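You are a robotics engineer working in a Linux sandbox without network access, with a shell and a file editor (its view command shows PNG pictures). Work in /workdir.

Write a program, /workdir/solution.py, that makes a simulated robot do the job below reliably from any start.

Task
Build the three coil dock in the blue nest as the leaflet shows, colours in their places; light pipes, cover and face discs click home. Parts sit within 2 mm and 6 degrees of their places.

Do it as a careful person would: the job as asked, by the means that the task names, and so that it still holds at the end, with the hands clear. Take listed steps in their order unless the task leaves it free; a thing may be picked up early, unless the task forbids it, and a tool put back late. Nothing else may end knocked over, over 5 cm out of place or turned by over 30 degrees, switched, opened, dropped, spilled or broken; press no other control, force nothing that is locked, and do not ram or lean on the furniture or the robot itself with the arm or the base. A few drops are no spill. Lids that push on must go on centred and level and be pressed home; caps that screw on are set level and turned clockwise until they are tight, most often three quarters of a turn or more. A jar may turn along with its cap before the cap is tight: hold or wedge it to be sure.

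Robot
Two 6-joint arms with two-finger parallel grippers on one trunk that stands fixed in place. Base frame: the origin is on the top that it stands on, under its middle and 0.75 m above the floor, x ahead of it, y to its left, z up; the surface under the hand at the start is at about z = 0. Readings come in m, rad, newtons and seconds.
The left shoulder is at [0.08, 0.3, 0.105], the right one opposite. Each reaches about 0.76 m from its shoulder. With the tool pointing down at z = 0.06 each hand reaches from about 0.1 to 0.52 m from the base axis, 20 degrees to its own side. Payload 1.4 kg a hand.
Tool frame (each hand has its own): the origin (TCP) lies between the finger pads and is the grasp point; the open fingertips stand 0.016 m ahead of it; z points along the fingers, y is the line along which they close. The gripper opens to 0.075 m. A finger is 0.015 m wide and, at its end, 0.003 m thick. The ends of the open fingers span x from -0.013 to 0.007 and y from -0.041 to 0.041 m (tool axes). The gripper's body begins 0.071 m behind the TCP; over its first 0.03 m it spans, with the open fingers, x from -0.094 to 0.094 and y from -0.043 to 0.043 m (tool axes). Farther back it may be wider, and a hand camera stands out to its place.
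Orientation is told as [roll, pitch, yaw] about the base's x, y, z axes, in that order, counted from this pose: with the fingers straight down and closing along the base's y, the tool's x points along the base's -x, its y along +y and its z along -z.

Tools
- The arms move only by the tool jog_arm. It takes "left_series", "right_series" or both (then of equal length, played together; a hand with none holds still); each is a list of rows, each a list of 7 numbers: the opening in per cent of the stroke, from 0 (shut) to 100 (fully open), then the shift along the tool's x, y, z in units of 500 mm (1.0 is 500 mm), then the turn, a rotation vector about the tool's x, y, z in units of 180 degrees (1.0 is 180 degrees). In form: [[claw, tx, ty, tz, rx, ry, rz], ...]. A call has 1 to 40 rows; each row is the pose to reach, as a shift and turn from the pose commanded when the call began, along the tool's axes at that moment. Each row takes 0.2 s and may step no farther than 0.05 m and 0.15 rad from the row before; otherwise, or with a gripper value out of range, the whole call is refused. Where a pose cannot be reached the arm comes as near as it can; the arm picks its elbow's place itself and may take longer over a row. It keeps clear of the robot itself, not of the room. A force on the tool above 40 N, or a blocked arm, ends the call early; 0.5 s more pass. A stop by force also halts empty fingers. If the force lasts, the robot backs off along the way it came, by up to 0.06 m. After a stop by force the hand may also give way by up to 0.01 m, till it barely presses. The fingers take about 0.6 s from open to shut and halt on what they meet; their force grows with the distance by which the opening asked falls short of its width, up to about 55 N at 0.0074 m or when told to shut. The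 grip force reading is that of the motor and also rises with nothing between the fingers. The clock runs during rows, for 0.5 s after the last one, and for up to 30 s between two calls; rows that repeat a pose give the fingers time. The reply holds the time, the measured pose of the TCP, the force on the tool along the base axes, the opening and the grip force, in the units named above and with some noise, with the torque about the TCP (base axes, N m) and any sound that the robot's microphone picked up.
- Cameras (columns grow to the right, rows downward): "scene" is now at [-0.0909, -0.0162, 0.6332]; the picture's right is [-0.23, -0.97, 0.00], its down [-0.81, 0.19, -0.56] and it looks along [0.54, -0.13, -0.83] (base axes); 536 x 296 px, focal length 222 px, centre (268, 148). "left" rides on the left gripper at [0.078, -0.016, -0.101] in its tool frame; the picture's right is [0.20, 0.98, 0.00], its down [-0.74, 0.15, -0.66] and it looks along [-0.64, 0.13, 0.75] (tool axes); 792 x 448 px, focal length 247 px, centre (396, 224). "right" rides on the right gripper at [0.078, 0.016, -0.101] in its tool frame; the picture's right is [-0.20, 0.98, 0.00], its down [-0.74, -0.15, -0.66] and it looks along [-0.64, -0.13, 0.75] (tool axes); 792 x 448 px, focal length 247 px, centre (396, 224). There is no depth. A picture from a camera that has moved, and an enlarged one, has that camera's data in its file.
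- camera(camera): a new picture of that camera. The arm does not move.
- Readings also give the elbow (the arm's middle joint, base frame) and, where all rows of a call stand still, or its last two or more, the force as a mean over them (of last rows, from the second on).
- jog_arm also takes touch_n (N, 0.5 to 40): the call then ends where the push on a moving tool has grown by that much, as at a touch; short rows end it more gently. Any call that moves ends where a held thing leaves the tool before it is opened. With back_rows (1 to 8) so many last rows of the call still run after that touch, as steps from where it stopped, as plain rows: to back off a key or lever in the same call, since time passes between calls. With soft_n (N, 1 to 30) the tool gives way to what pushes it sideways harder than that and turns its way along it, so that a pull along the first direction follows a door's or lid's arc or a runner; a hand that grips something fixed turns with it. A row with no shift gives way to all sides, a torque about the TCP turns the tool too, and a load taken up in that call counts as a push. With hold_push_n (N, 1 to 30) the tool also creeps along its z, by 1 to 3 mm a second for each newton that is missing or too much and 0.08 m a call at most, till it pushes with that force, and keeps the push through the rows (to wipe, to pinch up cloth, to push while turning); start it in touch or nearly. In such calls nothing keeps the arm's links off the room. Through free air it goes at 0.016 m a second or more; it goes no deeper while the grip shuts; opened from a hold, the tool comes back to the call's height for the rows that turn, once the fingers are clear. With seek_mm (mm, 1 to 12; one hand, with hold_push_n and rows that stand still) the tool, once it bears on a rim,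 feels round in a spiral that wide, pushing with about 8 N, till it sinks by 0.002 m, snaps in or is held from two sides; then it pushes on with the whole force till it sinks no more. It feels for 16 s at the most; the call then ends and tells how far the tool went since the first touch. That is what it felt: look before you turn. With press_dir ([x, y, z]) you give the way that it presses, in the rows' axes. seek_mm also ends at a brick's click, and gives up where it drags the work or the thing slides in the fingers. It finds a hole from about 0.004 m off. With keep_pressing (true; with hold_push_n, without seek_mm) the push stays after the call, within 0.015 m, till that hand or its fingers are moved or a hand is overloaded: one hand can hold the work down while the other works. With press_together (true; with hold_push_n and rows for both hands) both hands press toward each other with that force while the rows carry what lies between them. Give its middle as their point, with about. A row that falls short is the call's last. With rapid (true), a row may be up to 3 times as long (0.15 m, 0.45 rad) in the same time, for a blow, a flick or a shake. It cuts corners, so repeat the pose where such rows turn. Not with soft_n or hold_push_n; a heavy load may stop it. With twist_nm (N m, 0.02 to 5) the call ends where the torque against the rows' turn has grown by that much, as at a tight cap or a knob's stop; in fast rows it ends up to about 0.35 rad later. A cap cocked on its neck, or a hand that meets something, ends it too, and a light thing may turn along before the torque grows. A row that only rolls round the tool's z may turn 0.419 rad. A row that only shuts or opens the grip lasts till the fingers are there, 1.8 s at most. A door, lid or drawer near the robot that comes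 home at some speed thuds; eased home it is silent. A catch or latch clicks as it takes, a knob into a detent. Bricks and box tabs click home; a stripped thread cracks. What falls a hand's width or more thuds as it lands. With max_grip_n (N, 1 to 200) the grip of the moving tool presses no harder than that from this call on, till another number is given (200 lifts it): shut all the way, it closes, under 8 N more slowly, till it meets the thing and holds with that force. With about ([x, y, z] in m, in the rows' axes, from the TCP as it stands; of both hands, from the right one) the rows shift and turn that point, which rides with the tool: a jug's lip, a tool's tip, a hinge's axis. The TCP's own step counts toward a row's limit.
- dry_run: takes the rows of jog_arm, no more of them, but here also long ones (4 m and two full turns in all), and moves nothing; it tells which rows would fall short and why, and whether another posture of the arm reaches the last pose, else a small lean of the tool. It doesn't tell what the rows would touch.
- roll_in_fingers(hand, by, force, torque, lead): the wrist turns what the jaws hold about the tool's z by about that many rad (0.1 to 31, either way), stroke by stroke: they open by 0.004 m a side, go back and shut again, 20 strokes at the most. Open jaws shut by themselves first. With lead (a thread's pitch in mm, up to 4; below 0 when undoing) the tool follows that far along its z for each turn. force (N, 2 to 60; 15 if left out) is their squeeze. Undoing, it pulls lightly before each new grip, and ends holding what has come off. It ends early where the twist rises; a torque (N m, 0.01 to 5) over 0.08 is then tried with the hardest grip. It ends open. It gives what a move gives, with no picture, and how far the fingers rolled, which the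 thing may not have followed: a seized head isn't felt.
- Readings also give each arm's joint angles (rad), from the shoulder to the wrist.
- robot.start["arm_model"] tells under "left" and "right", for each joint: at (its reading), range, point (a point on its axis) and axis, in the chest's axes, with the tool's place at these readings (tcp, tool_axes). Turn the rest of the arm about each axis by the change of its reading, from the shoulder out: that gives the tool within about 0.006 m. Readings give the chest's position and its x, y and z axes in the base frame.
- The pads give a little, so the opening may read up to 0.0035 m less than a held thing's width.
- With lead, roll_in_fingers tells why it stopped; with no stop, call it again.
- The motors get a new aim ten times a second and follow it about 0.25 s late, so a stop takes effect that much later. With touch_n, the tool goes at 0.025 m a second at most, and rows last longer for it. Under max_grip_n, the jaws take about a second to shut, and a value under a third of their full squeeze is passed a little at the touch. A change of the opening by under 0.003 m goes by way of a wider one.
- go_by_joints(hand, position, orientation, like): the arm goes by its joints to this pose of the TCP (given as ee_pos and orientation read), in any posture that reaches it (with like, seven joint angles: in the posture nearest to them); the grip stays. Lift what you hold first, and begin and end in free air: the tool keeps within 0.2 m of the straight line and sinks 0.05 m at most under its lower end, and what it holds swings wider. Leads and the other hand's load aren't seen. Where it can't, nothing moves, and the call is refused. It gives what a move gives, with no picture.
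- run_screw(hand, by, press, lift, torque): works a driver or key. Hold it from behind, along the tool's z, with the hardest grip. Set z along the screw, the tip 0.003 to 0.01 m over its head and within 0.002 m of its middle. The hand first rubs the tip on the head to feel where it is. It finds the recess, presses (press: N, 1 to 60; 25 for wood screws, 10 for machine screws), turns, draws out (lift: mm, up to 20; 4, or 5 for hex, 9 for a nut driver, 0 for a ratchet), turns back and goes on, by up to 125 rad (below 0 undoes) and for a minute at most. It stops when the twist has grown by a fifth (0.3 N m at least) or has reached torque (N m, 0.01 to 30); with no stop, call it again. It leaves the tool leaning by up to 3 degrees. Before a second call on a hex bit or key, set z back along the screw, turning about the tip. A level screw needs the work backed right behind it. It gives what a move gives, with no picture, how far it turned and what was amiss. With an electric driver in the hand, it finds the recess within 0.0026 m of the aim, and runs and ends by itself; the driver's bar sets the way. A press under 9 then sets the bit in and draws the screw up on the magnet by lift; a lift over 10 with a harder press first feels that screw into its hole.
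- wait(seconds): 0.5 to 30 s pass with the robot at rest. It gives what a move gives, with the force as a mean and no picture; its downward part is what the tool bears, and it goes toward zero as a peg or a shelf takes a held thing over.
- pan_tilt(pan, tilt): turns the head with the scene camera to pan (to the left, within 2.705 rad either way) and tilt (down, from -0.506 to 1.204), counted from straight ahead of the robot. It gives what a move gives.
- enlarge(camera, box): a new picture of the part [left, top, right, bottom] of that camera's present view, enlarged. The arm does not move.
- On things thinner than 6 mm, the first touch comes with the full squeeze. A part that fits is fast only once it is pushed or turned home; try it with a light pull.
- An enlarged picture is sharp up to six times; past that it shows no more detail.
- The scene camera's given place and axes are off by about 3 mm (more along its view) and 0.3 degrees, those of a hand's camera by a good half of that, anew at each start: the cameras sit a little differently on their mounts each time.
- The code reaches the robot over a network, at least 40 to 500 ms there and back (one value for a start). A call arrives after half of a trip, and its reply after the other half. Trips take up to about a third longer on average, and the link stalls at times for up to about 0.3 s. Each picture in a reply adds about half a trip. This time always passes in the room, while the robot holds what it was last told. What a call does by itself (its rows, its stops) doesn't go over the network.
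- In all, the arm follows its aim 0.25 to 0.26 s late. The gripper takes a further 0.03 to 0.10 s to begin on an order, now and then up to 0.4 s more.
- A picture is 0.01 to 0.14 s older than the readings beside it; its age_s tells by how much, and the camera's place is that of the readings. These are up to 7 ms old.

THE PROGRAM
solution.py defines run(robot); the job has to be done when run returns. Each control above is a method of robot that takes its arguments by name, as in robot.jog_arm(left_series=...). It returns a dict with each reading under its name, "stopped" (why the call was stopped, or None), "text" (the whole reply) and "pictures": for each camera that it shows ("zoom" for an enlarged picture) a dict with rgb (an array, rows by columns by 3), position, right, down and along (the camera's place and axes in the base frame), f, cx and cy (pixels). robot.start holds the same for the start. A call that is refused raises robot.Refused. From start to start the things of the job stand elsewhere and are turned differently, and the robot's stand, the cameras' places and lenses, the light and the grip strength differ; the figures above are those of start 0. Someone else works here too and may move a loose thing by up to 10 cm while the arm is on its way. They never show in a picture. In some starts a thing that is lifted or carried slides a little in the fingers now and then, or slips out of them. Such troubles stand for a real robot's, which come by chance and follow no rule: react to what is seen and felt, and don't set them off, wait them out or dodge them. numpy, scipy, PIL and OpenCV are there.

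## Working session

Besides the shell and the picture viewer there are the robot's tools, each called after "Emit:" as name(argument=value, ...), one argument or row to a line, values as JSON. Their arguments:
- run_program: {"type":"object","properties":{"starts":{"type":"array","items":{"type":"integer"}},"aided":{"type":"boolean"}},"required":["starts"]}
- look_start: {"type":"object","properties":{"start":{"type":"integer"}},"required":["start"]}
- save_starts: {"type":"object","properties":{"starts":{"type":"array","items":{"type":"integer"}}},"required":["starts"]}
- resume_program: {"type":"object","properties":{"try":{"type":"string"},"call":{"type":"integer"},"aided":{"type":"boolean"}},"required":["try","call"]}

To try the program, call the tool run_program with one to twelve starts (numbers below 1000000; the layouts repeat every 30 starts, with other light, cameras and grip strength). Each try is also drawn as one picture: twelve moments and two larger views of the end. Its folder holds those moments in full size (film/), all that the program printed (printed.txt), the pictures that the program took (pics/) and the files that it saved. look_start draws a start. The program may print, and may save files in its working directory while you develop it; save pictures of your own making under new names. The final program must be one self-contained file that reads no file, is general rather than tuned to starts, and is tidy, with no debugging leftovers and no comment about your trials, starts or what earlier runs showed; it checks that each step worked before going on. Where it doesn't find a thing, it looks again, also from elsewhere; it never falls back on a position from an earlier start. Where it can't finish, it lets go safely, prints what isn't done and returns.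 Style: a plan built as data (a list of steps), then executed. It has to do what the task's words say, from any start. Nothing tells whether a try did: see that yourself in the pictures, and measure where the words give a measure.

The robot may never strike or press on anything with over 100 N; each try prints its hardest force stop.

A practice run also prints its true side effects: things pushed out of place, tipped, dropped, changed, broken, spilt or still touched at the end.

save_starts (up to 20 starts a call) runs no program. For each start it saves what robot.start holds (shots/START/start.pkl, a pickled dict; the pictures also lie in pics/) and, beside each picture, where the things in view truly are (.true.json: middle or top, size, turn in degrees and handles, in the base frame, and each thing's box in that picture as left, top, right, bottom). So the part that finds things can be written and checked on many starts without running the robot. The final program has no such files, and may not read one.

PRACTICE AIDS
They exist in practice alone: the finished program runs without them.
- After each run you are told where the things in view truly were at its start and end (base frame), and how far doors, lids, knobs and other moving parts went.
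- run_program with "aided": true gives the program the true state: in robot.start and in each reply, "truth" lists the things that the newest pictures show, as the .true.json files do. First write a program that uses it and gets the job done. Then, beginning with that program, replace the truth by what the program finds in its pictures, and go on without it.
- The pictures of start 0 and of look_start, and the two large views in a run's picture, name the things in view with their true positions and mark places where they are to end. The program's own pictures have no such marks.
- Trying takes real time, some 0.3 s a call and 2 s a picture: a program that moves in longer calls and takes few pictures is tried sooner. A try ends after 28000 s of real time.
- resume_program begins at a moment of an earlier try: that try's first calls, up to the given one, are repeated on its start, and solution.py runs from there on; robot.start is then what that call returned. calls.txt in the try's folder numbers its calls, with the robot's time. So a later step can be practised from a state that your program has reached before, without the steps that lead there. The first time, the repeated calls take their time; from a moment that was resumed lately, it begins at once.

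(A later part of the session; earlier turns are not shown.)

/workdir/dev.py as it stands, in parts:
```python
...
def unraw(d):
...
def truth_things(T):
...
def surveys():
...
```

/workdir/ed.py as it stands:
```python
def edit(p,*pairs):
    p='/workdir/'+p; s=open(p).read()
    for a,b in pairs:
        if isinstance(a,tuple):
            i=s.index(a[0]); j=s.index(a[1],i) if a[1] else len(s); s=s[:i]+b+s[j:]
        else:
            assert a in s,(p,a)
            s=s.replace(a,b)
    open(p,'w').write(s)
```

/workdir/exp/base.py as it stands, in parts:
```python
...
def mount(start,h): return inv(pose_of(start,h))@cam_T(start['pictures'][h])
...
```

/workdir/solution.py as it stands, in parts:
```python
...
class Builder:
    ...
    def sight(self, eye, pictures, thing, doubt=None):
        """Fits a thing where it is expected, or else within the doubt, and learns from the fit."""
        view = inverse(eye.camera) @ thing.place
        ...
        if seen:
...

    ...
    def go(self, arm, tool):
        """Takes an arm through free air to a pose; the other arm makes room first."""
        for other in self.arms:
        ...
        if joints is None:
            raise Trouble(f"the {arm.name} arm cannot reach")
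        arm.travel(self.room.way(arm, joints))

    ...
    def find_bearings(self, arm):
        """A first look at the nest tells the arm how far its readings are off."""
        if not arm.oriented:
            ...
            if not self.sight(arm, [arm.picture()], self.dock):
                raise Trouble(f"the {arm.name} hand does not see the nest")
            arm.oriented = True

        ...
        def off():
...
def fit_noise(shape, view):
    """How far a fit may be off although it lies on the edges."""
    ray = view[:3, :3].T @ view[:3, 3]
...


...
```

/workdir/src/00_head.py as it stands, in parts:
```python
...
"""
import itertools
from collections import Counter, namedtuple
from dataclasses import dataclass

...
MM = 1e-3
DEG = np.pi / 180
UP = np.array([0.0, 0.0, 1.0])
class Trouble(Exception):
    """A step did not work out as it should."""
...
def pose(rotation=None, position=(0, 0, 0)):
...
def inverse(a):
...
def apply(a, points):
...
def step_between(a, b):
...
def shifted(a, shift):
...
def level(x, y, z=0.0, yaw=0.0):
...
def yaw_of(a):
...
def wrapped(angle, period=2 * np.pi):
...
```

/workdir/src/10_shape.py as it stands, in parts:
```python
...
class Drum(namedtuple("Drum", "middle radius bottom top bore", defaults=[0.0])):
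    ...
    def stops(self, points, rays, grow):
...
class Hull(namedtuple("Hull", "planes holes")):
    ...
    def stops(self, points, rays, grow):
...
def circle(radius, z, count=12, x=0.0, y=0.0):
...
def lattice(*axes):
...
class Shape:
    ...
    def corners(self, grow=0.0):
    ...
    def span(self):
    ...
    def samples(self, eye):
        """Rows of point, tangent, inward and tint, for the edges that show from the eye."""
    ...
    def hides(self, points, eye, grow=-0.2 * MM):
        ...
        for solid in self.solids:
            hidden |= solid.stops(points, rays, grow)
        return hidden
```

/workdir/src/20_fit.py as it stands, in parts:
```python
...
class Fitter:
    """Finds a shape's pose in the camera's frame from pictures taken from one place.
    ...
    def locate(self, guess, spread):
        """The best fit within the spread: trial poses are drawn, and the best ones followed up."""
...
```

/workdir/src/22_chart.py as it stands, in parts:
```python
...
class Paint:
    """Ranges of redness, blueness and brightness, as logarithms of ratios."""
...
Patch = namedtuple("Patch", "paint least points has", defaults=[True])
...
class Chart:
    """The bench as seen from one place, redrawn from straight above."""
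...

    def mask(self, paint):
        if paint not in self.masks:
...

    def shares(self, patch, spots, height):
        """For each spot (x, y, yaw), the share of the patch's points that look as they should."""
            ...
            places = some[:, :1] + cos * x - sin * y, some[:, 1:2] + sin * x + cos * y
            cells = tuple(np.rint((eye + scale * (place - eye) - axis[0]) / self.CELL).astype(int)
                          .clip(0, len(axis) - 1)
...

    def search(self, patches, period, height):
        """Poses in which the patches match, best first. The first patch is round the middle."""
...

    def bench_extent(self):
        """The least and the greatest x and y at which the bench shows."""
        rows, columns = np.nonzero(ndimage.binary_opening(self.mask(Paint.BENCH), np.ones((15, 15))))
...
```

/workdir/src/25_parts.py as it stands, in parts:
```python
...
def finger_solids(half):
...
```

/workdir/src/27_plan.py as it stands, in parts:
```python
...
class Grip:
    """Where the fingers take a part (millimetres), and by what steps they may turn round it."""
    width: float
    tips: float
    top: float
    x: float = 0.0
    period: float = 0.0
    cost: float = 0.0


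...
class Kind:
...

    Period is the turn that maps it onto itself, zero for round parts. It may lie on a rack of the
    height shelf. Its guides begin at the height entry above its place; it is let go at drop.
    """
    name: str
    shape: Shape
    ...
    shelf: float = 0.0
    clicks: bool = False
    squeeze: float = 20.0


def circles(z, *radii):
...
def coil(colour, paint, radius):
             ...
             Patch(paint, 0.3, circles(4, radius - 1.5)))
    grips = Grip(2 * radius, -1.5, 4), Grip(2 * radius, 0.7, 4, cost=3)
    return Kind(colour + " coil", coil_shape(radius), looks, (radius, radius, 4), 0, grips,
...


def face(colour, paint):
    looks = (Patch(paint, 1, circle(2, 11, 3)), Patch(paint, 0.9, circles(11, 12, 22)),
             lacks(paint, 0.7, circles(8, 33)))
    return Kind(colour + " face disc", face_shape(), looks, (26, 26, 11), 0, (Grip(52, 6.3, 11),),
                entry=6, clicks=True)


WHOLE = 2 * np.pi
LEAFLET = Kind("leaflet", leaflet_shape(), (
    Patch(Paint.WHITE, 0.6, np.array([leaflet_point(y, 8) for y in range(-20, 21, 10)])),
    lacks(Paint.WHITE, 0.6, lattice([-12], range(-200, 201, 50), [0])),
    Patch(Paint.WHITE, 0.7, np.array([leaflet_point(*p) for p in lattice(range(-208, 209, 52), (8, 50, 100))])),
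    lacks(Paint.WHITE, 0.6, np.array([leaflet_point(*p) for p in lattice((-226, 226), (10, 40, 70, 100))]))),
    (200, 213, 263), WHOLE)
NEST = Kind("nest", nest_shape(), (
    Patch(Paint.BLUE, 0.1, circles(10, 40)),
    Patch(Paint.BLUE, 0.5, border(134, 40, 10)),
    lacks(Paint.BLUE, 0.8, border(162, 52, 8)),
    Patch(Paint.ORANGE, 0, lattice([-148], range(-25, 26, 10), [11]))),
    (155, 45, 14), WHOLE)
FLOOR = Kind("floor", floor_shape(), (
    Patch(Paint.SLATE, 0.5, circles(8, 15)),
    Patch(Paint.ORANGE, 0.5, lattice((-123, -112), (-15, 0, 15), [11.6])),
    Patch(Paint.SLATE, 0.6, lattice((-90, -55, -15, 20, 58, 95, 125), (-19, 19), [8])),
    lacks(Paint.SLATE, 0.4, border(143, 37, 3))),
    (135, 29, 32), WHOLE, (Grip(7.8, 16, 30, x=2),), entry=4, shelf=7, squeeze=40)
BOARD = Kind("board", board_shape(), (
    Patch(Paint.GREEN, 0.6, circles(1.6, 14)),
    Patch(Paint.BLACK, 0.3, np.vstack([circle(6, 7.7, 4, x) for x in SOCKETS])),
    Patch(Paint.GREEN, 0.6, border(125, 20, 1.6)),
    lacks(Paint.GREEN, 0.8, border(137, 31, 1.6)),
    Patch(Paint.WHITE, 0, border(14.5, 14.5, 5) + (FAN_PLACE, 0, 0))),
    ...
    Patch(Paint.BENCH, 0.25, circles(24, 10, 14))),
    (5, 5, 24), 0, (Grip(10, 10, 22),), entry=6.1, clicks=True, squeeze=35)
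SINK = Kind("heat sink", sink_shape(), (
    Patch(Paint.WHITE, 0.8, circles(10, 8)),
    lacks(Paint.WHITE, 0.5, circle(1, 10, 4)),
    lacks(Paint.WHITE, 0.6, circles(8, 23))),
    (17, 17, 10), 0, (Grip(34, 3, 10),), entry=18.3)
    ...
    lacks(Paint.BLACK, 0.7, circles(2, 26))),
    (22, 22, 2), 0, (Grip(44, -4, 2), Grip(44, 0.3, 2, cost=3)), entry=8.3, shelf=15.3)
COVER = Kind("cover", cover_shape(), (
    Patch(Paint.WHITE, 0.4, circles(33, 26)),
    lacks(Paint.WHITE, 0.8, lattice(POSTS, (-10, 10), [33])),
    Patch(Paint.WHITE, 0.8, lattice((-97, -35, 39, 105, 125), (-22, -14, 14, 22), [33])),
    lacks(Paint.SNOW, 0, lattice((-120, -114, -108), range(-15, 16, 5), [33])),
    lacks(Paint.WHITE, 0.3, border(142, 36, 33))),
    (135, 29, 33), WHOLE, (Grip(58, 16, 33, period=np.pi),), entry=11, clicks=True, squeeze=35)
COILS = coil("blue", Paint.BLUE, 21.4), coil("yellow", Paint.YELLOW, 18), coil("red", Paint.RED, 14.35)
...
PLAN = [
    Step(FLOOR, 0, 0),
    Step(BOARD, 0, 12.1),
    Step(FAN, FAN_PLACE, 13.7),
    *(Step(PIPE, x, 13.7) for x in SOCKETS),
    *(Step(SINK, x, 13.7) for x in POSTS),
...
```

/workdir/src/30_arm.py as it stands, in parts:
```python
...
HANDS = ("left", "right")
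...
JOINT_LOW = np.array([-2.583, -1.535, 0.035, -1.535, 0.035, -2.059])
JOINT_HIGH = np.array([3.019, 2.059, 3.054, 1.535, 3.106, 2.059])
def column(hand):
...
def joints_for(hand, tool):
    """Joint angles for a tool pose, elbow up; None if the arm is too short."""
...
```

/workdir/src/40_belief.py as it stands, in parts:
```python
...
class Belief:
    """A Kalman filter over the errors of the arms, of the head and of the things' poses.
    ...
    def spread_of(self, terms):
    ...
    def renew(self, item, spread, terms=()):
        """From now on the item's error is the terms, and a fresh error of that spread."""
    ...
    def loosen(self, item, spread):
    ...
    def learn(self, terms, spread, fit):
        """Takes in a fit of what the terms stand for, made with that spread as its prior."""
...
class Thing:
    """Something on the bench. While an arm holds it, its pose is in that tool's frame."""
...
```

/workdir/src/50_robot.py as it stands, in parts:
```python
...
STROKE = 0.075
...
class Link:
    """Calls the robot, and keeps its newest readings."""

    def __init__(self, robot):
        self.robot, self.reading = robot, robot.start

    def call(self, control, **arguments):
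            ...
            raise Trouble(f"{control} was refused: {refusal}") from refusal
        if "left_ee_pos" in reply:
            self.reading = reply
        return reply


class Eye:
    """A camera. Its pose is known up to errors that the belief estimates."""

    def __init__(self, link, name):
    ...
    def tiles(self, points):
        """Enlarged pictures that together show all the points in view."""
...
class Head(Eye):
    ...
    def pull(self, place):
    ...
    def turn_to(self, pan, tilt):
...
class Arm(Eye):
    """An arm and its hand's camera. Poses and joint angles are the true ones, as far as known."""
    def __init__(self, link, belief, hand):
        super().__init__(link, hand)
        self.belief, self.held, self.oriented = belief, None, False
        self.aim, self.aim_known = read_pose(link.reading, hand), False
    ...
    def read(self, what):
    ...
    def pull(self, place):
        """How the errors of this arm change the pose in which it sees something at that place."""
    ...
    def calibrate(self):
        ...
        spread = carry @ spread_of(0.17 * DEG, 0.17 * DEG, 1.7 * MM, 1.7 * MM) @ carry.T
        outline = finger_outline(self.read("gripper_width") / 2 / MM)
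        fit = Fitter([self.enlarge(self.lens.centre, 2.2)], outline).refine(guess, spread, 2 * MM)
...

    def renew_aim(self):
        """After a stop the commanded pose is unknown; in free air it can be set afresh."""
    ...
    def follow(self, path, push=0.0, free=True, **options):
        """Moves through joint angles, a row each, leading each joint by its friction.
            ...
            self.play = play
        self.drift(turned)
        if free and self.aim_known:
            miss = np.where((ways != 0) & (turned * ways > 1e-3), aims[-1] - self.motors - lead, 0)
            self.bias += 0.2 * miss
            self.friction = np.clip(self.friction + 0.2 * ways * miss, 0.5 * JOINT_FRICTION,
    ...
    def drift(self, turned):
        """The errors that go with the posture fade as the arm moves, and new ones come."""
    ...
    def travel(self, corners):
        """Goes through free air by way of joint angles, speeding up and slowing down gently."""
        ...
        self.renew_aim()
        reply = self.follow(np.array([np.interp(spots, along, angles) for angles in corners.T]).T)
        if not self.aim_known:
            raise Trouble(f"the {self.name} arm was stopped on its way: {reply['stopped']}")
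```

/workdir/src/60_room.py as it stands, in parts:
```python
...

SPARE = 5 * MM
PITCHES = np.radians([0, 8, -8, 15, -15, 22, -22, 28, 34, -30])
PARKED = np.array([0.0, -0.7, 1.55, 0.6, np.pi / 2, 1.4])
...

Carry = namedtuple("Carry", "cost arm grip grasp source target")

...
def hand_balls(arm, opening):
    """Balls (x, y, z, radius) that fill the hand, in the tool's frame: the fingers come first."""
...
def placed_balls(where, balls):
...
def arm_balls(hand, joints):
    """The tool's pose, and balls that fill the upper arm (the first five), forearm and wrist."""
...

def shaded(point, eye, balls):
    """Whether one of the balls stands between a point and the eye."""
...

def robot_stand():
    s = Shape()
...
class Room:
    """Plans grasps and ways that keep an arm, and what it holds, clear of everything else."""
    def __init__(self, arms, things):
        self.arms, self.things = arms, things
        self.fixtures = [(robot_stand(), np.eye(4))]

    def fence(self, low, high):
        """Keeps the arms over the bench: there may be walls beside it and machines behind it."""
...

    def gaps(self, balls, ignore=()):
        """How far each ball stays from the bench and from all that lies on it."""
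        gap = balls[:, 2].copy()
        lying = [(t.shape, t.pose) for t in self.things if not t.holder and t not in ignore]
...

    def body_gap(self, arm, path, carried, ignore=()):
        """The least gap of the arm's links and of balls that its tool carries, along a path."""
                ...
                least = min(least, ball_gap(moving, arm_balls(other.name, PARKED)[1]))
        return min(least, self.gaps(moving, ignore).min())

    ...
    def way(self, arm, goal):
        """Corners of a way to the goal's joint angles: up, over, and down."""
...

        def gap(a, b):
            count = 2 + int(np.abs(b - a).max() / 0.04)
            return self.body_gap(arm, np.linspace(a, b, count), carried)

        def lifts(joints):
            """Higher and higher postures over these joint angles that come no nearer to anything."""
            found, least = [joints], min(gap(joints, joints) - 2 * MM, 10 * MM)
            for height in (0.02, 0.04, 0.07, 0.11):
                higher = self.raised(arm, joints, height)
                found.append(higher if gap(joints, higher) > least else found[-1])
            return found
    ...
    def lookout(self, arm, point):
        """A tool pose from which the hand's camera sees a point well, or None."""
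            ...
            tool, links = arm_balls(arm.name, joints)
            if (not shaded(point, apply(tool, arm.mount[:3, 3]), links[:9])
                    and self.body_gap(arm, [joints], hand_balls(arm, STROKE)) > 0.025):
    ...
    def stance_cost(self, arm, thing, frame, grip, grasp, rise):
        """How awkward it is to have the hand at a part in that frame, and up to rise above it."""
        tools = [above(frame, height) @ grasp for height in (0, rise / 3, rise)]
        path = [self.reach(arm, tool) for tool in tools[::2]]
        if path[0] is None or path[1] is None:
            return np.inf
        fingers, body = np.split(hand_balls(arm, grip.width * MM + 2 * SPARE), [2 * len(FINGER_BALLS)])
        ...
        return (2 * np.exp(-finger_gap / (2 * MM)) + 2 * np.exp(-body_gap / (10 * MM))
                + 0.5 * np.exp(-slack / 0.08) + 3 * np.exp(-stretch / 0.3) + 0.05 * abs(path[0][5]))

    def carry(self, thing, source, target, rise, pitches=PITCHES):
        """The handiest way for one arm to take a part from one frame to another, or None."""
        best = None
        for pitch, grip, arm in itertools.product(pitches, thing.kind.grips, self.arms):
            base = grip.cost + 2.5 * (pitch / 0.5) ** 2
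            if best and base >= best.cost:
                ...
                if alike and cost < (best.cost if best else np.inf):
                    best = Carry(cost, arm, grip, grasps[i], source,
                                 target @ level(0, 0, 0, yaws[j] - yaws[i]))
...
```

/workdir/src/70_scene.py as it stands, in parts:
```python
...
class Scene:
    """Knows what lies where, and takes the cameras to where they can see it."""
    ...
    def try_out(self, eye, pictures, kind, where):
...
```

View /workdir/view/a.png

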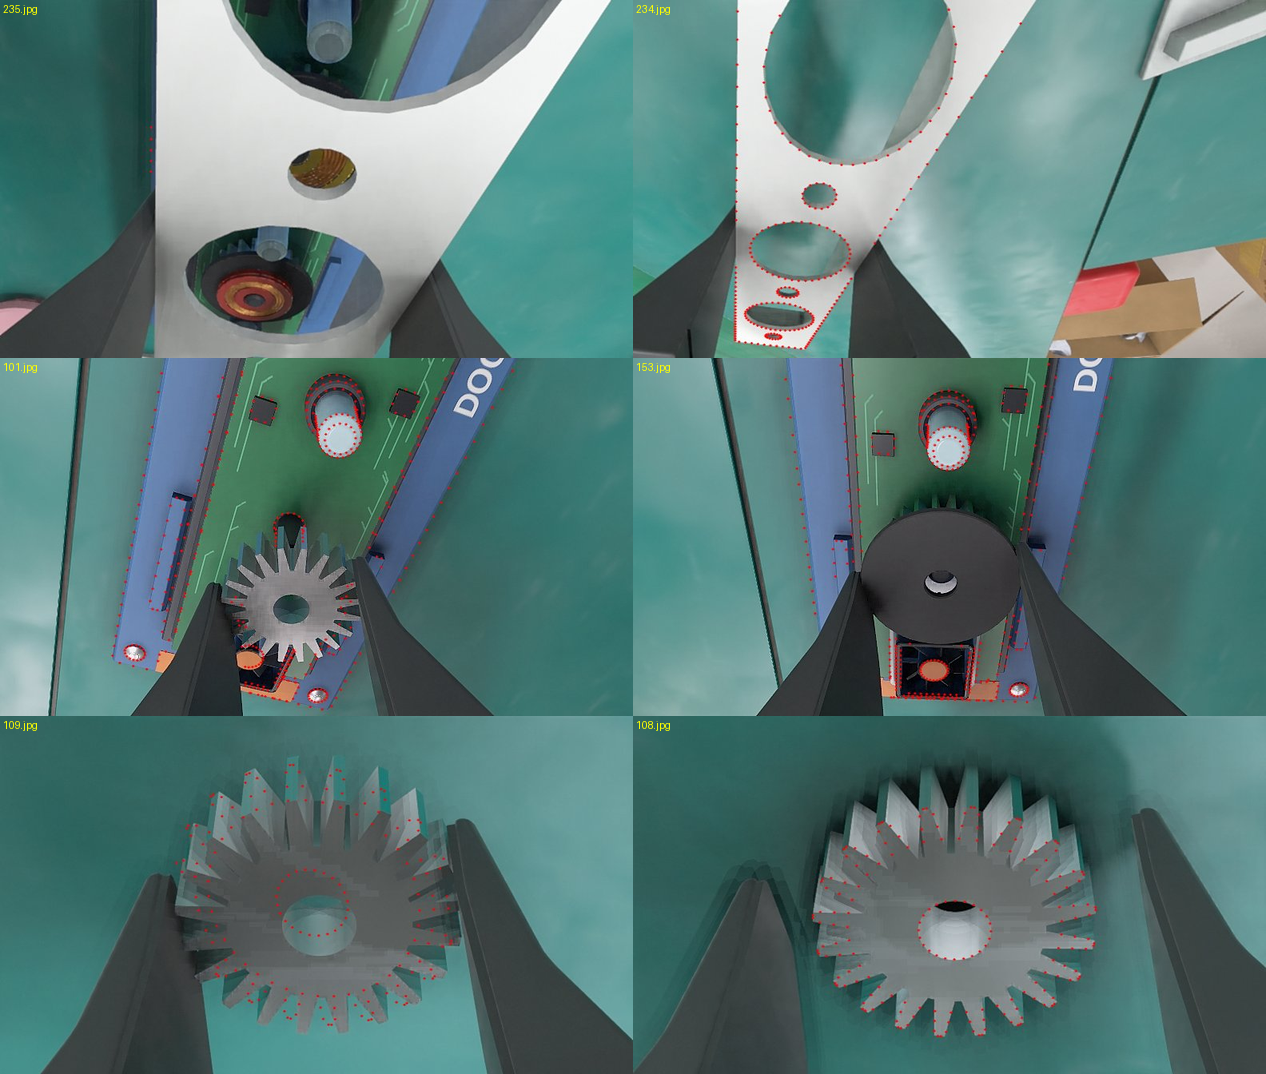

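```bash
cd /workdir && cat > /tmp/c.py <<'E'
exec(open('/workdir/dev.py').read())
class R:
    class Refused(Exception): pass
K={'cover':COVER,'board':BOARD,'nest':NEST,'floor':FLOOR}[sys.argv[1]]
for name,S in surveys():
    if len(sys.argv)>2 and name[-2:] not in sys.argv[2:]: continue
    R.start=pickle.load(open('/workdir/shots/%d/start.pkl'%(int(name[-2:])%30),'rb')); B=Scene(R); B.link.reading=S['reading']; T=[w for k,w,_ in truth_things(S['truth']) if k is K]
    if not T: continue
    T=T[0]
    for v in S['views']:
        pics=[unraw(t) for t in v['tiles']]; B.head.told=pics[0].pose; ch=Chart(pics,B.head.camera)
        sh=[round(float(ch.shares(p,np.array([[T[0,3],T[1,3],yaw_of(T)]]),K.shelf*MM)[0]),2) for p in K.looks]
        c=[(np.round(apply(inverse(T),w[:3,3])[:2]/MM).astype(int).tolist(),round(wrapped(yaw_of(w)-yaw_of(T))/DEG),round(float(B.try_out(B.head,pics,K,w)),2)) for w in itertools.islice(ch.search(K.looks,K.period,K.shelf*MM),4)]
        print(name[-2:],sh,c)
E
python /tmp/c.py cover; python /tmp/c.py board 39 36 35
```

```text
14 [0.5, 1.0, 1.0, 0.86, 0.94] [([1, -6], 0, 0.97), ([78, -7], 180, 0.67), ([199, -511], 2, 0.0), ([123, -339], 21, 0.0)]
14 [0.7, 1.0, 0.95, 0.19, 0.75] [([-8, -3], 0, 0.0), ([74, -8], 179, -0.0), ([6, -750], 113, 0.48), ([3, -742], -66, 0.49)]
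20 [0.7, 1.0, 1.0, 0.19, 0.78] [([3, -6], 0, 0.96), ([80, -5], -179, 0.67), ([-365, -345], -67, 0.0), ([-197, -201], -34, 0.45)]
20 [0.7, 1.0, 0.9, 0.57, 0.69] [([-81, -2], 0, -0.01), ([-685, -252], -140, 0.5), ([-689, -259], 40, 0.49), ([-382, -338], -59, 0.57)]
25 [1.0, 1.0, 1.0, 0.81, 1.0] [([0, 0], 1, 0.96), ([75, -3], 180, 0.68), ([17, -456], -18, 0.0), ([12, -133], 7, 0.55)]
25 [1.0, 1.0, 1.0, 0.1, 0.94] [([-2, -2], 0, 0.0), ([77, -4], 180, -0.0), ([-227, -655], 93, 0.53), ([-229, -646], -88, 0.51)]
30 [0.6, 1.0, 1.0, 0.24, 1.0] [([3, -1], -2, 0.98), ([81, 0], 179, 0.64), ([569, -171], -1, 0.46), ([581, -172], 178, 0.42)]
30 [1.0, 1.0, 1.0, 0.95, 1.0] [([-1, -4], -2, 0.98), ([77, -3], 179, -0.01), ([576, -175], 176, 0.46), ([568, -202], -2, 0.49)]
31 [1.0, 1.0, 1.0, 1.0, 1.0] [([0, 1], 0, 0.97), ([74, 6], 180, 0.68), ([10, 314], 174, 0.49), ([243, 662], 92, 0.44)]
31 [0.2, 0.0, 0.1, 0.05, 0.16] [([279, 740], -89, 0.43), ([-8, 509], 166, 0.54), ([52, 278], -167, -0.0), ([4, 256], 152, 0.0)]
32 [0.5, 0.83, 0.65, 0.57, 0.78] [([80, -15], 179, 0.71), ([-62, -13], 0, 0.7), ([719, -257], -177, 0.37), ([710, -241], 0, 0.41)]
32 [0.5, 0.5, 0.6, 0.0, 0.53] [([713, -244], -180, 0.4), ([707, -235], 0, 0.4), ([455, 62], 68, 0.41), ([644, -193], 1, 0.4)]
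34 [0.8, 1.0, 0.9, 0.9, 1.0] [([2, -1], -1, 0.85), ([83, -2], -180, 0.65), ([139, 111], 96, 0.53), ([629, -137], 4, 0.33)]
34 [0.0, 0.33, 0.5, 0.0, 0.34] [([638, -135], 4, 0.47), ([645, -118], -176, 0.47), ([351, 141], 78, 0.0), ([144, 110], 91, 0.49)]
35 [0.7, 1.0, 1.0, 0.62, 1.0] [([6, 0], 0, 0.97), ([85, -2], 180, 0.63), ([646, -118], -176, 0.39), ([641, -121], 4, 0.43)]
35 [0.6, 1.0, 0.95, 0.67, 0.88] [([10, 1], 1, 0.97), ([86, -2], 179, -0.01), ([654, -145], -176, 0.41), ([584, -127], 5, 0.44)]
36 [0.9, 1.0, 0.8, 0.52, 0.78] [([636, -228], 178, 0.35), ([627, -229], -2, 0.3), ([71, -4], -5, 0.64), ([566, -181], -2, 0.37)]
36 [0.0, 0.0, 0.4, 0.0, 0.19] [([647, -233], 179, 0.39), ([639, -208], -2, 0.46), ([401, 77], 72, 0.0), ([180, 71], 75, 0.37)]
37 [0.5, 0.67, 0.55, 0.38, 0.66] [([-2, 7], 175, 0.82), ([-597, 303], -5, 0.31), ([-38, 11], -1, 0.89), ([-577, 228], 174, 0.46)]
37 [0.0, 0.0, 0.0, 0.0, 0.19] [([-604, 266], -7, 0.47), ([-594, 283], 173, 0.46), ([-380, -45], -113, 0.0), ([-183, -60], -102, 0.65)]
38 [0.8, 1.0, 1.0, 0.0, 1.0] [([-1, -3], 0, 0.95), ([83, -2], 180, 0.63), ([-591, 185], -7, 0.4), ([-402, -88], -79, -0.0)]
38 [0.5, 1.0, 1.0, 0.0, 0.66] [([4, -12], -2, 0.95), ([84, -7], 180, 0.33), ([-592, 215], -3, 0.46), ([-584, 209], 176, 0.48)]
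39 [1.0, 1.0, 1.0, 0.1, 1.0] [([-6, 6], 0, 0.95), ([76, 2], -180, 0.61), ([589, -172], 179, 0.38), ([583, -188], 0, 0.29)]
39 [0.0, 0.33, 0.4, 0.0, 0.41] [([586, -186], 0, 0.44), ([594, -194], 180, 0.4), ([286, 101], 71, 0.0), ([168, 104], 81, 0.46)]
40 [1.0, 1.0, 1.0, 0.14, 1.0] [([2, 1], 2, 0.98), ([81, -3], 180, 0.76), ([633, -191], 174, 0.62), ([624, -190], -5, 0.5)]
40 [0.9, 0.67, 0.8, 0.0, 0.53] [([90, -5], 180, 0.95), ([636, -224], 176, 0.49), ([627, -229], -5, 0.43), ([139, 27], 50, 0.57)]
41 [0.9, 1.0, 1.0, 0.38, 1.0] [([2, 3], 0, 0.98), ([87, 1], 179, 0.73), ([726, 42], -156, 0.5), ([712, 34], 24, 0.49)]
41 [0.6, 1.0, 1.0, 0.1, 0.78] [([14, -3], 0, 0.01), ([753, 3], -155, 0.58), ([753, -15], 25, 0.45), ([497, 182], 122, 0.49)]
35 [1.0, 0.5, 0.78, 1.0, 0.56] [([4, -3], -2, 0.91), ([6, -1], 179, 0.74)]
35 [1.0, 0.17, 0.69, 1.0, 0.5] [([6, -3], -2, 0.92), ([9, -1], 179, 0.75)]
36 [1.0, 0.25, 0.41, 1.0, 0.5] [([-7, 2], 0, 0.9), ([-1, -1], -179, 0.75)]
36 [0.0, 0.08, 0.38, 0.41, 0.0] []
39 [1.0, 0.42, 0.59, 1.0, 0.25] []
39 [0.0, 0.17, 0.34, 0.34, 0.0] []
```

```bash
cd /workdir && python - <<'E'
from ed import edit
edit('src/10_shape.py', ('''            hidden |= solid.stops(points, rays, grow)
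        return hidden
''','''            hidden |= solid.stops(points, rays, grow)
        return hidden


class Balls(namedtuple("Balls", "rows")):
    """Balls (x, y, z, radius) that can hide points, as a shape can."""

    def hides(self, points, eye, grow=0.0):
        rays, offsets = eye - points, self.rows[:, None, :3] - points
        shares = ((offsets * rays).sum(2) / (rays ** 2).sum(1)).clip(0, 1)
        return (np.linalg.norm(offsets - shares[..., None] * rays, axis=2) < self.rows[:, 3:] + grow).any(0)

'''))
edit('src/27_plan.py',
('''    Patch(Paint.ORANGE, 0, lattice([-148], range(-25, 26, 10), [11]))),''','''    Patch(Paint.BLUE, 0.6, lattice([148], range(-25, 26, 10), [10]))),'''),
('''Patch(paint, 1, circle(2, 11, 3)), Patch(paint, 0.9, circles(11, 12, 22)),''','''Patch(paint, 1, circle(2, 11, 3)), Patch(paint, 0.95, circles(11, 4, 7, 12, 22)),'''),
('''    """Where the fingers take a part (millimetres), and by what steps they may turn round it."""
''','''    """Where the fingers take a part (millimetres), and by what steps they may turn round it.

    A flat part on the bench is taken with the fingertips pushed down on the bench.
    """
'''),
('''    cost: float = 0.0
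''','''    push: float = 0.0
'''),
('Grip(2 * radius, 0.7, 4, cost=3)','Grip(2 * radius, 0.3, 4, push=3)'),
('Grip(44, 0.3, 2, cost=3)','Grip(44, 0.3, 2, push=3)'),
('''Its guides begin at the height entry above its place; it is let go at drop.
''','''Its guides begin at the height entry above its place; it is let go at drop.
    A part that clicks home has spots (along x) on which it may be pressed.
'''),
('    clicks: bool = False\n','    spots: tuple = ()\n'),
('entry=6, clicks=True','entry=6, spots=(0,)'),
('entry=6.1, clicks=True','entry=6.1, spots=(0,)'),
('entry=11, clicks=True','entry=11, spots=(-97, 104)'),
)
edit('src/50_robot.py',
('''    """Calls the robot, and keeps its newest readings."""

    def __init__(self, robot):
        self.robot, self.reading = robot, robot.start
''','''    """Calls the robot, keeps its newest readings, and listens for parts that snap home or pop out."""

    def __init__(self, robot):
        self.robot, self.reading, self.snapped = robot, robot.start, False
'''),
('''            self.reading = reply
        return reply
''','''            self.reading = reply
        for line in reply["text"].splitlines():
            if line.startswith("heard"):
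                for sound in re.findall("snap|click|pop", line):
                    self.snapped = sound != "pop"
        return reply
'''),
('''self.belief, self.held, self.oriented = belief, None, False''','''self.belief, self.held, self.grip, self.oriented = belief, None, None, False'''),
('''    def renew_aim(self):''','''    def closed_on(self, grip):
        return abs(self.read("gripper_width") / MM - 0.975 * grip.width + 0.5) < 1.7 + 0.025 * grip.width

    def renew_aim(self):'''),
('''        self.drift(turned)
''','''        self.drift(turned)
        if reply["stopped"]:
            raise Trouble(f"the {self.name} arm was stopped: {reply['stopped']}")
'''),
('''        reply = self.follow(np.array([np.interp(spots, along, angles) for angles in corners.T]).T)
        if not self.aim_known:
            raise Trouble(f"the {self.name} arm was stopped on its way: {reply['stopped']}")
''','''        self.follow(np.array([np.interp(spots, along, angles) for angles in corners.T]).T)
        if not self.aim_known:
            raise Trouble(f"the {self.name} arm fell short on its way")

    def rise(self, height):
        """Lifts the tool straight up, as far toward that height as the arm can."""
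        for share in (1, 0.7, 0.4):
            goal = shifted(self.tool, share * height * UP)
            joints = joints_for(self.name, goal)
            if joints is not None and (JOINT_LOW < joints).all() and (joints < JOINT_HIGH).all():
                self.line(goal, 5 * MM)
                return
'''))
edit('src/00_head.py',('import itertools\n','import itertools\nimport re\n'))
edit('src/60_room.py',
(('def shaded(point','def robot_stand'),''),
('''        self.fixtures = [(robot_stand(), np.eye(4))]
''','''        self.fixtures, self.spurned = [(robot_stand(), np.eye(4))], []
'''),
('''    def gaps(self, balls, ignore=()):
        """How far each ball stays from the bench and from all that lies on it."""
        gap = balls[:, 2].copy()''','''    def gaps(self, balls, ignore=(), ground=0.0):
        """How far each ball stays from the ground and from all that is known to lie on the bench."""
        gap = balls[:, 2] - ground'''),
('def body_gap(self, arm, path, carried, ignore=()):','def body_gap(self, arm, path, carried, ignore=(), ground=0.0):'),
('self.gaps(moving, ignore).min())','self.gaps(moving, ignore, ground).min())'),
('''        def gap(a, b):
            count = 2 + int(np.abs(b - a).max() / 0.04)
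            return self.body_gap(arm, np.linspace(a, b, count), carried)
''','''        def gap(a, b, ground=CLUTTER):
            count = 2 + int(np.abs(b - a).max() / 0.04)
            return self.body_gap(arm, np.linspace(a, b, count), carried, ground=ground)
'''),
('min(gap(joints, joints) - 2 * MM, 10 * MM)','min(gap(joints, joints, 0) - 2 * MM, 10 * MM)'),
('if gap(joints, higher) > least','if gap(joints, higher, 0) > least'),
('SPARE = 5 * MM\n','SPARE, CLUTTER = 5 * MM, 28 * MM\n'),
('not shaded(point, apply(tool, arm.mount[:3, 3]), links[:9])','not Balls(links[:9]).hides(point[None], apply(tool, arm.mount[:3, 3]))[0]'),
('''                + 0.5 * np.exp(-slack / 0.08) + 3 * np.exp(-stretch / 0.3) + 0.05 * abs(path[0][5]))
''','''                + 0.5 * np.exp(-slack / 0.08) + 3 * np.exp(-stretch / 0.3) + 0.05 * abs(path[0][5])
                + sum(np.abs(step_between(tools[0], tool) / np.repeat([0.5, 0.02], 3)).max() < 1
                      for tool in self.spurned))
'''),
('''        """How awkward it is to have the hand at a part in that frame, and up to rise above it."""
''','''        """How awkward it is to have the hand at a part in that frame, and up to rise above it.

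        A stance that was spurned, since something went wrong in it, costs more.
        """
'''),
('base = grip.cost + 2.5','base = grip.push + 2.5'),
('Carry = namedtuple("Carry", "cost arm grip grasp source target")','Carry = namedtuple("Carry", "cost thing arm grip grasp source target")'),
('best = Carry(cost, arm, grip,','best = Carry(cost, thing, arm, grip,'),
('def carry(self, thing, source, target, rise, pitches=PITCHES):','def carry(self, thing, source, target, rise):'),
('itertools.product(pitches, thing','itertools.product(PITCHES, thing'),
)
E
cat > src/70_scene.py <<'E'


# ---------------------------------------------------------------- finding and following the things

BENCH_POINTS = lattice(np.arange(0, 0.73, 0.02), np.arange(-0.8, 0.81, 0.02), [0])
HEAD_VIEWS = (0.62, 0.98), (-0.62, 0.98)
HAND_VIEWS = np.vstack([lattice([0.13], (-0.42, 0.42), [0]),
                        lattice((0.2, 0.45), (0, -0.22, 0.22, -0.44, 0.44, -0.66, 0.66), [0])])
SURE, LIKELY = 0.84, 0.62


def fit_noise(shape, view):
    """How far a fit may be off although it lies on the edges."""
    ray = view[:3, :3].T @ view[:3, 3]
    angle = 0.25 * MM / shape.span()
    noise = spread_of(angle + 0.05 * DEG, angle, 0.1 * MM, 0.1 * MM)
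    noise[3:, 3:] += np.outer(ray, ray) * (0.6 * angle + 0.002) ** 2
    return noise


def first_doubt(kind, where, eye):
    """How far a thing may be from where its colours put it."""
    tilt, height = {FLOOR: (8, 7), LEAFLET: (1.5, 4), NEST: (0.1, 0.3)}.get(
        kind, (1.5, 5) if kind.shelf else (0.3, 0.4))
    yaw = 2.5 if kind.period == WHOLE else 12 if kind.period or kind is SINK else 0.1
    spread = spread_of(tilt * DEG, yaw * DEG, (12 if kind is LEAFLET else 2.5) * MM, 0)
    spread[1, 1] = min(spread[1, 1], (3 * DEG) ** 2)
    ray = apply(inverse(where), eye)
    spread[3:, 3:] += np.outer(ray, ray) * (height * MM / ray[2]) ** 2
    return spread


class Scene:
    """Knows what lies where, and takes the cameras to where they can see it."""

    def __init__(self, robot):
        self.link, self.belief = Link(robot), Belief()
        self.head = Head(self.link, self.belief)
        self.arms = [Arm(self.link, self.belief, hand) for hand in HANDS]
        self.things, self.hints, self.bare = [], [], None
        self.room = Room(self.arms, self.things)
        self.wanted = Counter([NEST, LEAFLET] + [step.kind for step in PLAN])

    @property
    def dock(self):
        return self.all_of(NEST)[0]

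    def all_of(self, kind):
        return [thing for thing in self.things if thing.kind is kind]

    def missing(self):
        return self.wanted - Counter(thing.kind for thing in self.things)

    def forget(self, thing):
        self.things.remove(thing)
        self.belief.forget(thing)

    def lose(self, thing):
        """A thing is not where it was thought to be: it is to be sought, round there first."""
        self.hints.append((1.0, thing.kind, thing.place[:3, 3] * (1, 1, 0)))
        if thing.holder:
            thing.holder.held = None
        self.forget(thing)

    # ---- moving

    def go(self, arm, tool):
        """Takes an arm through free air to a pose; the other arm makes room first."""
        for other in self.arms:
            if other is not arm:
                self.park(other)
        joints = joints_for(arm.name, tool)
        if joints is None:
            raise Trouble(f"the {arm.name} arm cannot reach")
        arm.travel(self.room.way(arm, joints))

    def park(self, arm):
        if np.abs(arm.joints - PARKED).max() > 0.1:
            arm.travel(self.room.way(arm, PARKED))

    def find_bearings(self, arm):
        """A first look at the nest tells the arm how far its readings are off."""
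        if not arm.oriented:
            tool = self.room.lookout(arm, self.dock.pose[:3, 3])
            if tool is not None:
                self.go(arm, tool)
            if tool is None or not self.sight(arm, [arm.picture()], self.dock):
                raise Trouble(f"the {arm.name} hand does not see the nest")
            arm.oriented = True

    # ---- looking

    def blinds(self, eye):
        """The parts of the robot that may stand in the eye's way, as (shape, pose) pairs."""
        balls, fingers = [], []
        for arm in self.arms:
            links = arm_balls(arm.name, arm.joints)[1]
            balls += [links[:9] * (1, 1, 1, 0.8), np.r_[column(arm.name) / (1, 1, 2), 0.04]]
            if arm is eye:
                fingers = [(finger_solids(arm.read("gripper_width") / 2 / MM), arm.tool)]
            else:
                balls += [links[9:], placed_balls(arm.tool, hand_balls(arm, STROKE))]
        return [(Balls(np.vstack(balls)), np.eye(4))] + fingers

    def fitter(self, eye, pictures, thing):
        """A fitter that knows what may stand between the eye and the thing."""
        camera = eye.camera
        solids = [(t.shape, t.place) for t in self.things if t is not thing] + self.blinds(eye)
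        points = apply(thing.place, np.vstack(thing.shape.edges)[::3, :3])
        blinds = [(shape, inverse(camera) @ where) for shape, where in solids if shape.hides(
            apply(inverse(where), points), apply(inverse(where), camera[:3, 3]), 8 * MM).any()]
        return Fitter(pictures, thing.shape, blinds)

    def expect(self, eye, thing):
        """Where the eye should see a thing, the errors that bear on that, and their spread."""
        view = inverse(eye.camera) @ thing.place
        terms = [(thing, np.eye(6))] + ([] if thing.holder else [(eye, eye.pull(thing.place))])
        return view, terms, self.belief.spread_of(terms) + fit_noise(thing.shape, view)

    def sight(self, eye, pictures, thing, doubt=None, least=0.55):
        """Fits a thing where it is expected, or else within the doubt, and learns from the fit."""
        view, terms, spread = self.expect(eye, thing)
        fitter = self.fitter(eye, pictures, thing)
        fit = fitter.locate(view, spread)
        if doubt is not None and fit.support < 0.85:
            wider = fitter.locate(view, spread + doubt)
            if wider.support > max(fit.support + 0.1, least) and wider.count >= 15:
                self.belief.loosen(thing, doubt)
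                fit, spread = wider, spread + doubt
        if fit.support < least or fit.count < 15:
            return None
        self.belief.learn(terms, spread, fit)
        return fit

    def look(self, arm, thing, margin, doubt=None, least=0.55):
        """Fits a thing in a picture with so much room round it; failing that, in a wider one."""
        for room in (margin, 2 * margin + 5 * MM):
            picture = arm.picture(apply(thing.place, thing.shape.corners(room)))
            if fit := self.sight(arm, [picture], thing, doubt, least):
                return fit
        return None

    # ---- searching

    def vacant(self, eye, kind, where):
        """Whether a thing could lie there, with no known thing in its place or in front of it."""
        middle, camera = where[:3, 3] + kind.size[2] * MM * UP, eye.camera[:3, 3]
        for thing in self.things:
            spot, origin = apply(inverse(thing.place), [middle, camera])
            reach = (np.array(thing.kind.size[:2]) + 4) * MM
            beneath = thing.kind is not LEAFLET and (np.abs(spot[:2]) < reach).all()
            if thing.shape.hides(spot[None], origin, 3 * MM)[0] or beneath and thing.kind is not NEST:
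                return False
        return True

    def try_out(self, eye, pictures, kind, where):
        """How well the outline of a thing of that kind fits near there, and how much of it shows."""
        thing = Thing(kind, where)
        self.belief.renew(thing, first_doubt(kind, where, eye.camera[:3, 3]))
        view, _, spread = self.expect(eye, thing)
        self.belief.forget(thing)
        fit = self.fitter(eye, pictures, thing).locate(view, spread)
        shown = fit.count / len(kind.shape.samples(inverse(fit.pose)[:3, 3]))
        return fit.support - (0.2 if kind is LEAFLET else 0.4) * max(0.0, 0.85 - shown)

    def admit(self, eye, pictures, kind, where):
        thing = Thing(kind, where)
        slide = np.diag([0, 0, 1, 1, 1, 0]) @ -eye.pull(where)
        self.belief.renew(thing, first_doubt(kind, where, eye.camera[:3, 3]), [(eye, slide)])
        self.things.append(thing)
        if not self.sight(eye, pictures, thing):
            self.forget(thing)

    def scan(self, eye, points):
        """Looks round the points for missing things, big ones first. Doubtful finds become hints."""
        pictures = eye.tiles(points)
        if self.all_of(NEST):
            self.sight(eye, pictures, self.dock, least=0.7)
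        chart = Chart(pictures, eye.camera)
        for kinds in ([NEST, LEAFLET], [FLOOR, BOARD, COVER], [k for k in self.wanted if k.size[0] < 100]):
            trials = []
            for kind in filter(self.missing().get, kinds):
                places = (where for where in chart.search(kind.looks, kind.period, kind.shelf * MM)
                          if self.vacant(eye, kind, where))
                trials += [(self.try_out(eye, pictures, kind, where), kind, where)
                           for where in itertools.islice(places, 3 if kind.size[0] > 100 else 8)]
            for merit, kind, where in sorted(trials, key=lambda trial: -trial[0]):
                if merit > LIKELY and self.missing()[kind] and self.vacant(eye, kind, where):
                    if merit > SURE or not kind.grips:
                        self.admit(eye, pictures, kind, where)
                    elif eye is self.head:
                        self.hints.append((merit, kind, where[:3, 3]))
        return chart

    def survey(self):
        """Seeks what is missing: with the head, and then with the hands from nearer by."""
        for arm in self.arms:
            self.park(arm)
        self.bare, nudge = False, np.random.default_rng(self.link.calls).uniform(-0.04, 0.04, 2)
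        for view in HEAD_VIEWS:
            self.head.turn_to(*(view + nudge))
            self.bare = self.bare | self.scan(self.head, BENCH_POINTS).mask(Paint.BENCH)
        if not (self.all_of(NEST) and self.all_of(LEAFLET)):
            raise Trouble("the nest and its leaflet are not found")
        if len(self.room.fixtures) == 1:
            self.room.fence(*Chart.extent(self.bare))
        hints, self.hints, visited = sorted(self.hints, key=lambda hint: -hint[0]), [], []
        for _, kind, point in hints + [(0, None, point) for point in HAND_VIEWS]:
            wanted = self.missing()[kind] if kind else self.missing()
            if wanted and all(np.linalg.norm(point - other) > 0.06 for other in visited):
                visited.append(point)
                self.peer(point)

    def peer(self, point):
        """The nearer hand that can do so looks round a point."""
        for arm in sorted(self.arms, key=lambda arm: np.linalg.norm(column(arm.name) - point)):
            if self.room.lookout(arm, point) is not None:
                self.find_bearings(arm)
                self.go(arm, self.room.lookout(arm, point))
                self.scan(arm, BENCH_POINTS[np.linalg.norm(BENCH_POINTS - point, axis=1) < 0.19])
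                return

    def free_spots(self, kind, near):
        """Poses on bare bench with room for a part and the fingers, those near a point first."""
        length, width = np.array(kind.size[:2]) + 22
        footprint = lattice(np.linspace(-length, length, int(length / 4)), np.linspace(-width, width, 9), [4]) * MM
        yaws = np.arange(0, kind.period or 0.1, 30 * DEG)
        spots = lattice(np.arange(0.12, 0.5, 0.04), np.arange(-0.4, 0.41, 0.04), yaws)
        for x, y, yaw in spots[np.argsort(np.linalg.norm(spots[:, :2] - near[:2], axis=1), kind="stable")]:
            points = apply(level(x, y, 0, yaw), footprint)
            if (self.bare[Chart.cells(*points.T[:2])].mean() > 0.93
                    and self.room.gaps(np.c_[points, np.zeros(len(points))]).min() > 0):
                yield level(x, y, 0, yaw)
E
python - <<'E'
import sys; sys.path.insert(0,'/workdir')
from ed import edit
edit('src/22_chart.py',
(('            cells = tuple(np.rint','            found.append'),'''            cells = self.cells(*(eye + scale * (place - eye) for place, eye in zip(places, self.eye)))
'''),
('''    def mask(self, paint):''','''    @classmethod
    def cells(cls, x, y):
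        return tuple(np.rint((place - axis[0]) / cls.CELL).astype(int).clip(0, len(axis) - 1)
                     for place, axis in ((x, cls.XS), (y, cls.YS)))

    @classmethod
    def extent(cls, mask):
        """The least and the greatest x and y of the mask's broad parts."""
        rows, columns = np.nonzero(ndimage.binary_opening(mask, np.ones((15, 15))))
        return np.array([(axis[cells.min()], axis[cells.max()])
                         for axis, cells in ((cls.XS, rows), (cls.YS, columns))]).T

    def mask(self, paint):'''),
(('\n    def bench_extent',None),''))
edit('src/50_robot.py',('self.robot, self.reading, self.snapped = robot, robot.start, False','self.robot, self.reading, self.calls, self.snapped = robot, robot.start, 0, False'),
('''        if "left_ee_pos" in reply:''','''        self.calls += 1
        if "left_ee_pos" in reply:'''))
E
cat > /tmp/s2.py <<'E'
exec(open('/workdir/dev.py').read())
class R:
    class Refused(Exception): pass
for name,S in surveys():
    if len(sys.argv)>1 and name[-2:] not in sys.argv[1:]: continue
    R.start=pickle.load(open('/workdir/shots/%d/start.pkl'%(int(name[-2:])%30),'rb')); B=Scene(R); B.link.reading=S['reading']; T=truth_things(S['truth']); t0=time.time()
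    def match(k,w): return [i for i,(kk,ww,_) in enumerate(T) if kk is k and np.linalg.norm(ww[:2,3]-w[:2,3])<.025 and (not k.period or abs(wrapped(yaw_of(ww)-yaw_of(w),k.period))<.4)]
    for v in S['views']:
        pics=[unraw(t) for t in v['tiles']]; B.head.told=pics[0].pose; B.belief.loosen(B.head, spread_of(0.1 * DEG, 0.1 * DEG, 0.5 * MM, 0.5 * MM)); B.head.tiles=lambda p:pics; B.scan(B.head,None)
    E=[np.linalg.norm(t.pose[:2,3]-T[m[0]][1][:2,3])/MM for t in B.things for m in [match(t.kind,t.pose)] if m]
    print(name[-2:],'%.0fs'%(time.time()-t0),'miss',[k.name for k in B.missing().elements()],'unk',[(t.kind.name,t.pose[:2,3].round(2).tolist()) for t in B.things if not match(t.kind,t.pose) and t.kind is not LEAFLET and any(k is t.kind for k,_,_ in T)],'err %.1f %.1f'%(np.median(E),max(E)),
      'hints',[(round(float(m),2),k.name,p[:2].round(2).tolist()) for m,k,p in B.hints if B.missing()[k]])
E
cat > src/80_work.py <<'E'
E
python /tmp/s2.py
```

```text
14 18s miss ['heat sink'] unk [] err 2.2 5.1 hints [(0.71, 'heat sink', [0.7, 0.68])]
20 17s miss [] unk [] err 3.7 5.8 hints []
25 17s miss ['pink face disc'] unk [] err 2.6 4.7 hints [(0.78, 'pink face disc', [0.51, -0.64])]
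30 17s miss ['black face disc'] unk [] err 2.1 4.8 hints [(0.64, 'black face disc', [0.13, 0.32]), (0.63, 'black face disc', [0.27, -0.52]), (0.67, 'black face disc', [0.13, -0.33])]
31 17s miss ['board'] unk [] err 1.5 4.6 hints [(0.78, 'board', [0.34, 0.45]), (0.65, 'board', [0.33, 0.45])]
32 19s miss ['floor', 'board', 'cover'] unk [] err 1.7 6.0 hints [(0.82, 'floor', [0.18, 0.36]), (0.78, 'board', [0.3, 0.41]), (0.68, 'cover', [0.48, 0.41]), (0.65, 'board', [0.31, 0.4]), (0.65, 'cover', [0.49, 0.56]), (0.83, 'floor', [0.19, 0.35])]
34 17s miss ['floor', 'board', 'cover'] unk [] err 3.2 5.9 hints [(0.75, 'floor', [0.15, 0.46]), (0.69, 'cover', [0.43, 0.55]), (0.64, 'board', [0.33, 0.55])]
35 18s miss ['heat sink'] unk [] err 3.1 5.7 hints []
36 17s miss ['board', 'cover'] unk [] err 3.0 4.5 hints []
37 16s miss ['floor', 'board', 'cover'] unk [] err 3.5 6.7 hints [(0.83, 'floor', [0.22, 0.38]), (0.8, 'floor', [0.23, 0.37])]
38 17s miss ['ferrite'] unk [] err 2.7 4.9 hints [(0.76, 'ferrite', [0.23, -0.45])]
39 19s miss ['board', 'light pipe', 'cover'] unk [] err 0.8 4.6 hints [(0.73, 'cover', [0.45, 0.52]), (0.73, 'light pipe', [0.3, 0.67]), (0.68, 'light pipe', [0.33, 0.37]), (0.62, 'light pipe', [0.3, 0.68]), (0.72, 'light pipe', [0.33, 0.08]), (0.63, 'light pipe', [0.26, 0.37])]
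40 17s miss ['fan', 'black face disc'] unk [] err 1.5 3.5 hints [(0.66, 'black face disc', [0.13, 0.32]), (0.65, 'black face disc', [0.0, 0.02]), (0.66, 'black face disc', [0.02, -0.02]), (0.63, 'black face disc', [0.13, -0.32])]
41 19s miss ['heat sink', 'ferrite'] unk [] err 1.9 5.2 hints [(0.76, 'ferrite', [0.24, -0.45]), (0.74, 'heat sink', [0.71, 0.78]), (0.7, 'ferrite', [0.06, 0.65]), (0.63, 'heat sink', [0.36, 0.33])]
```

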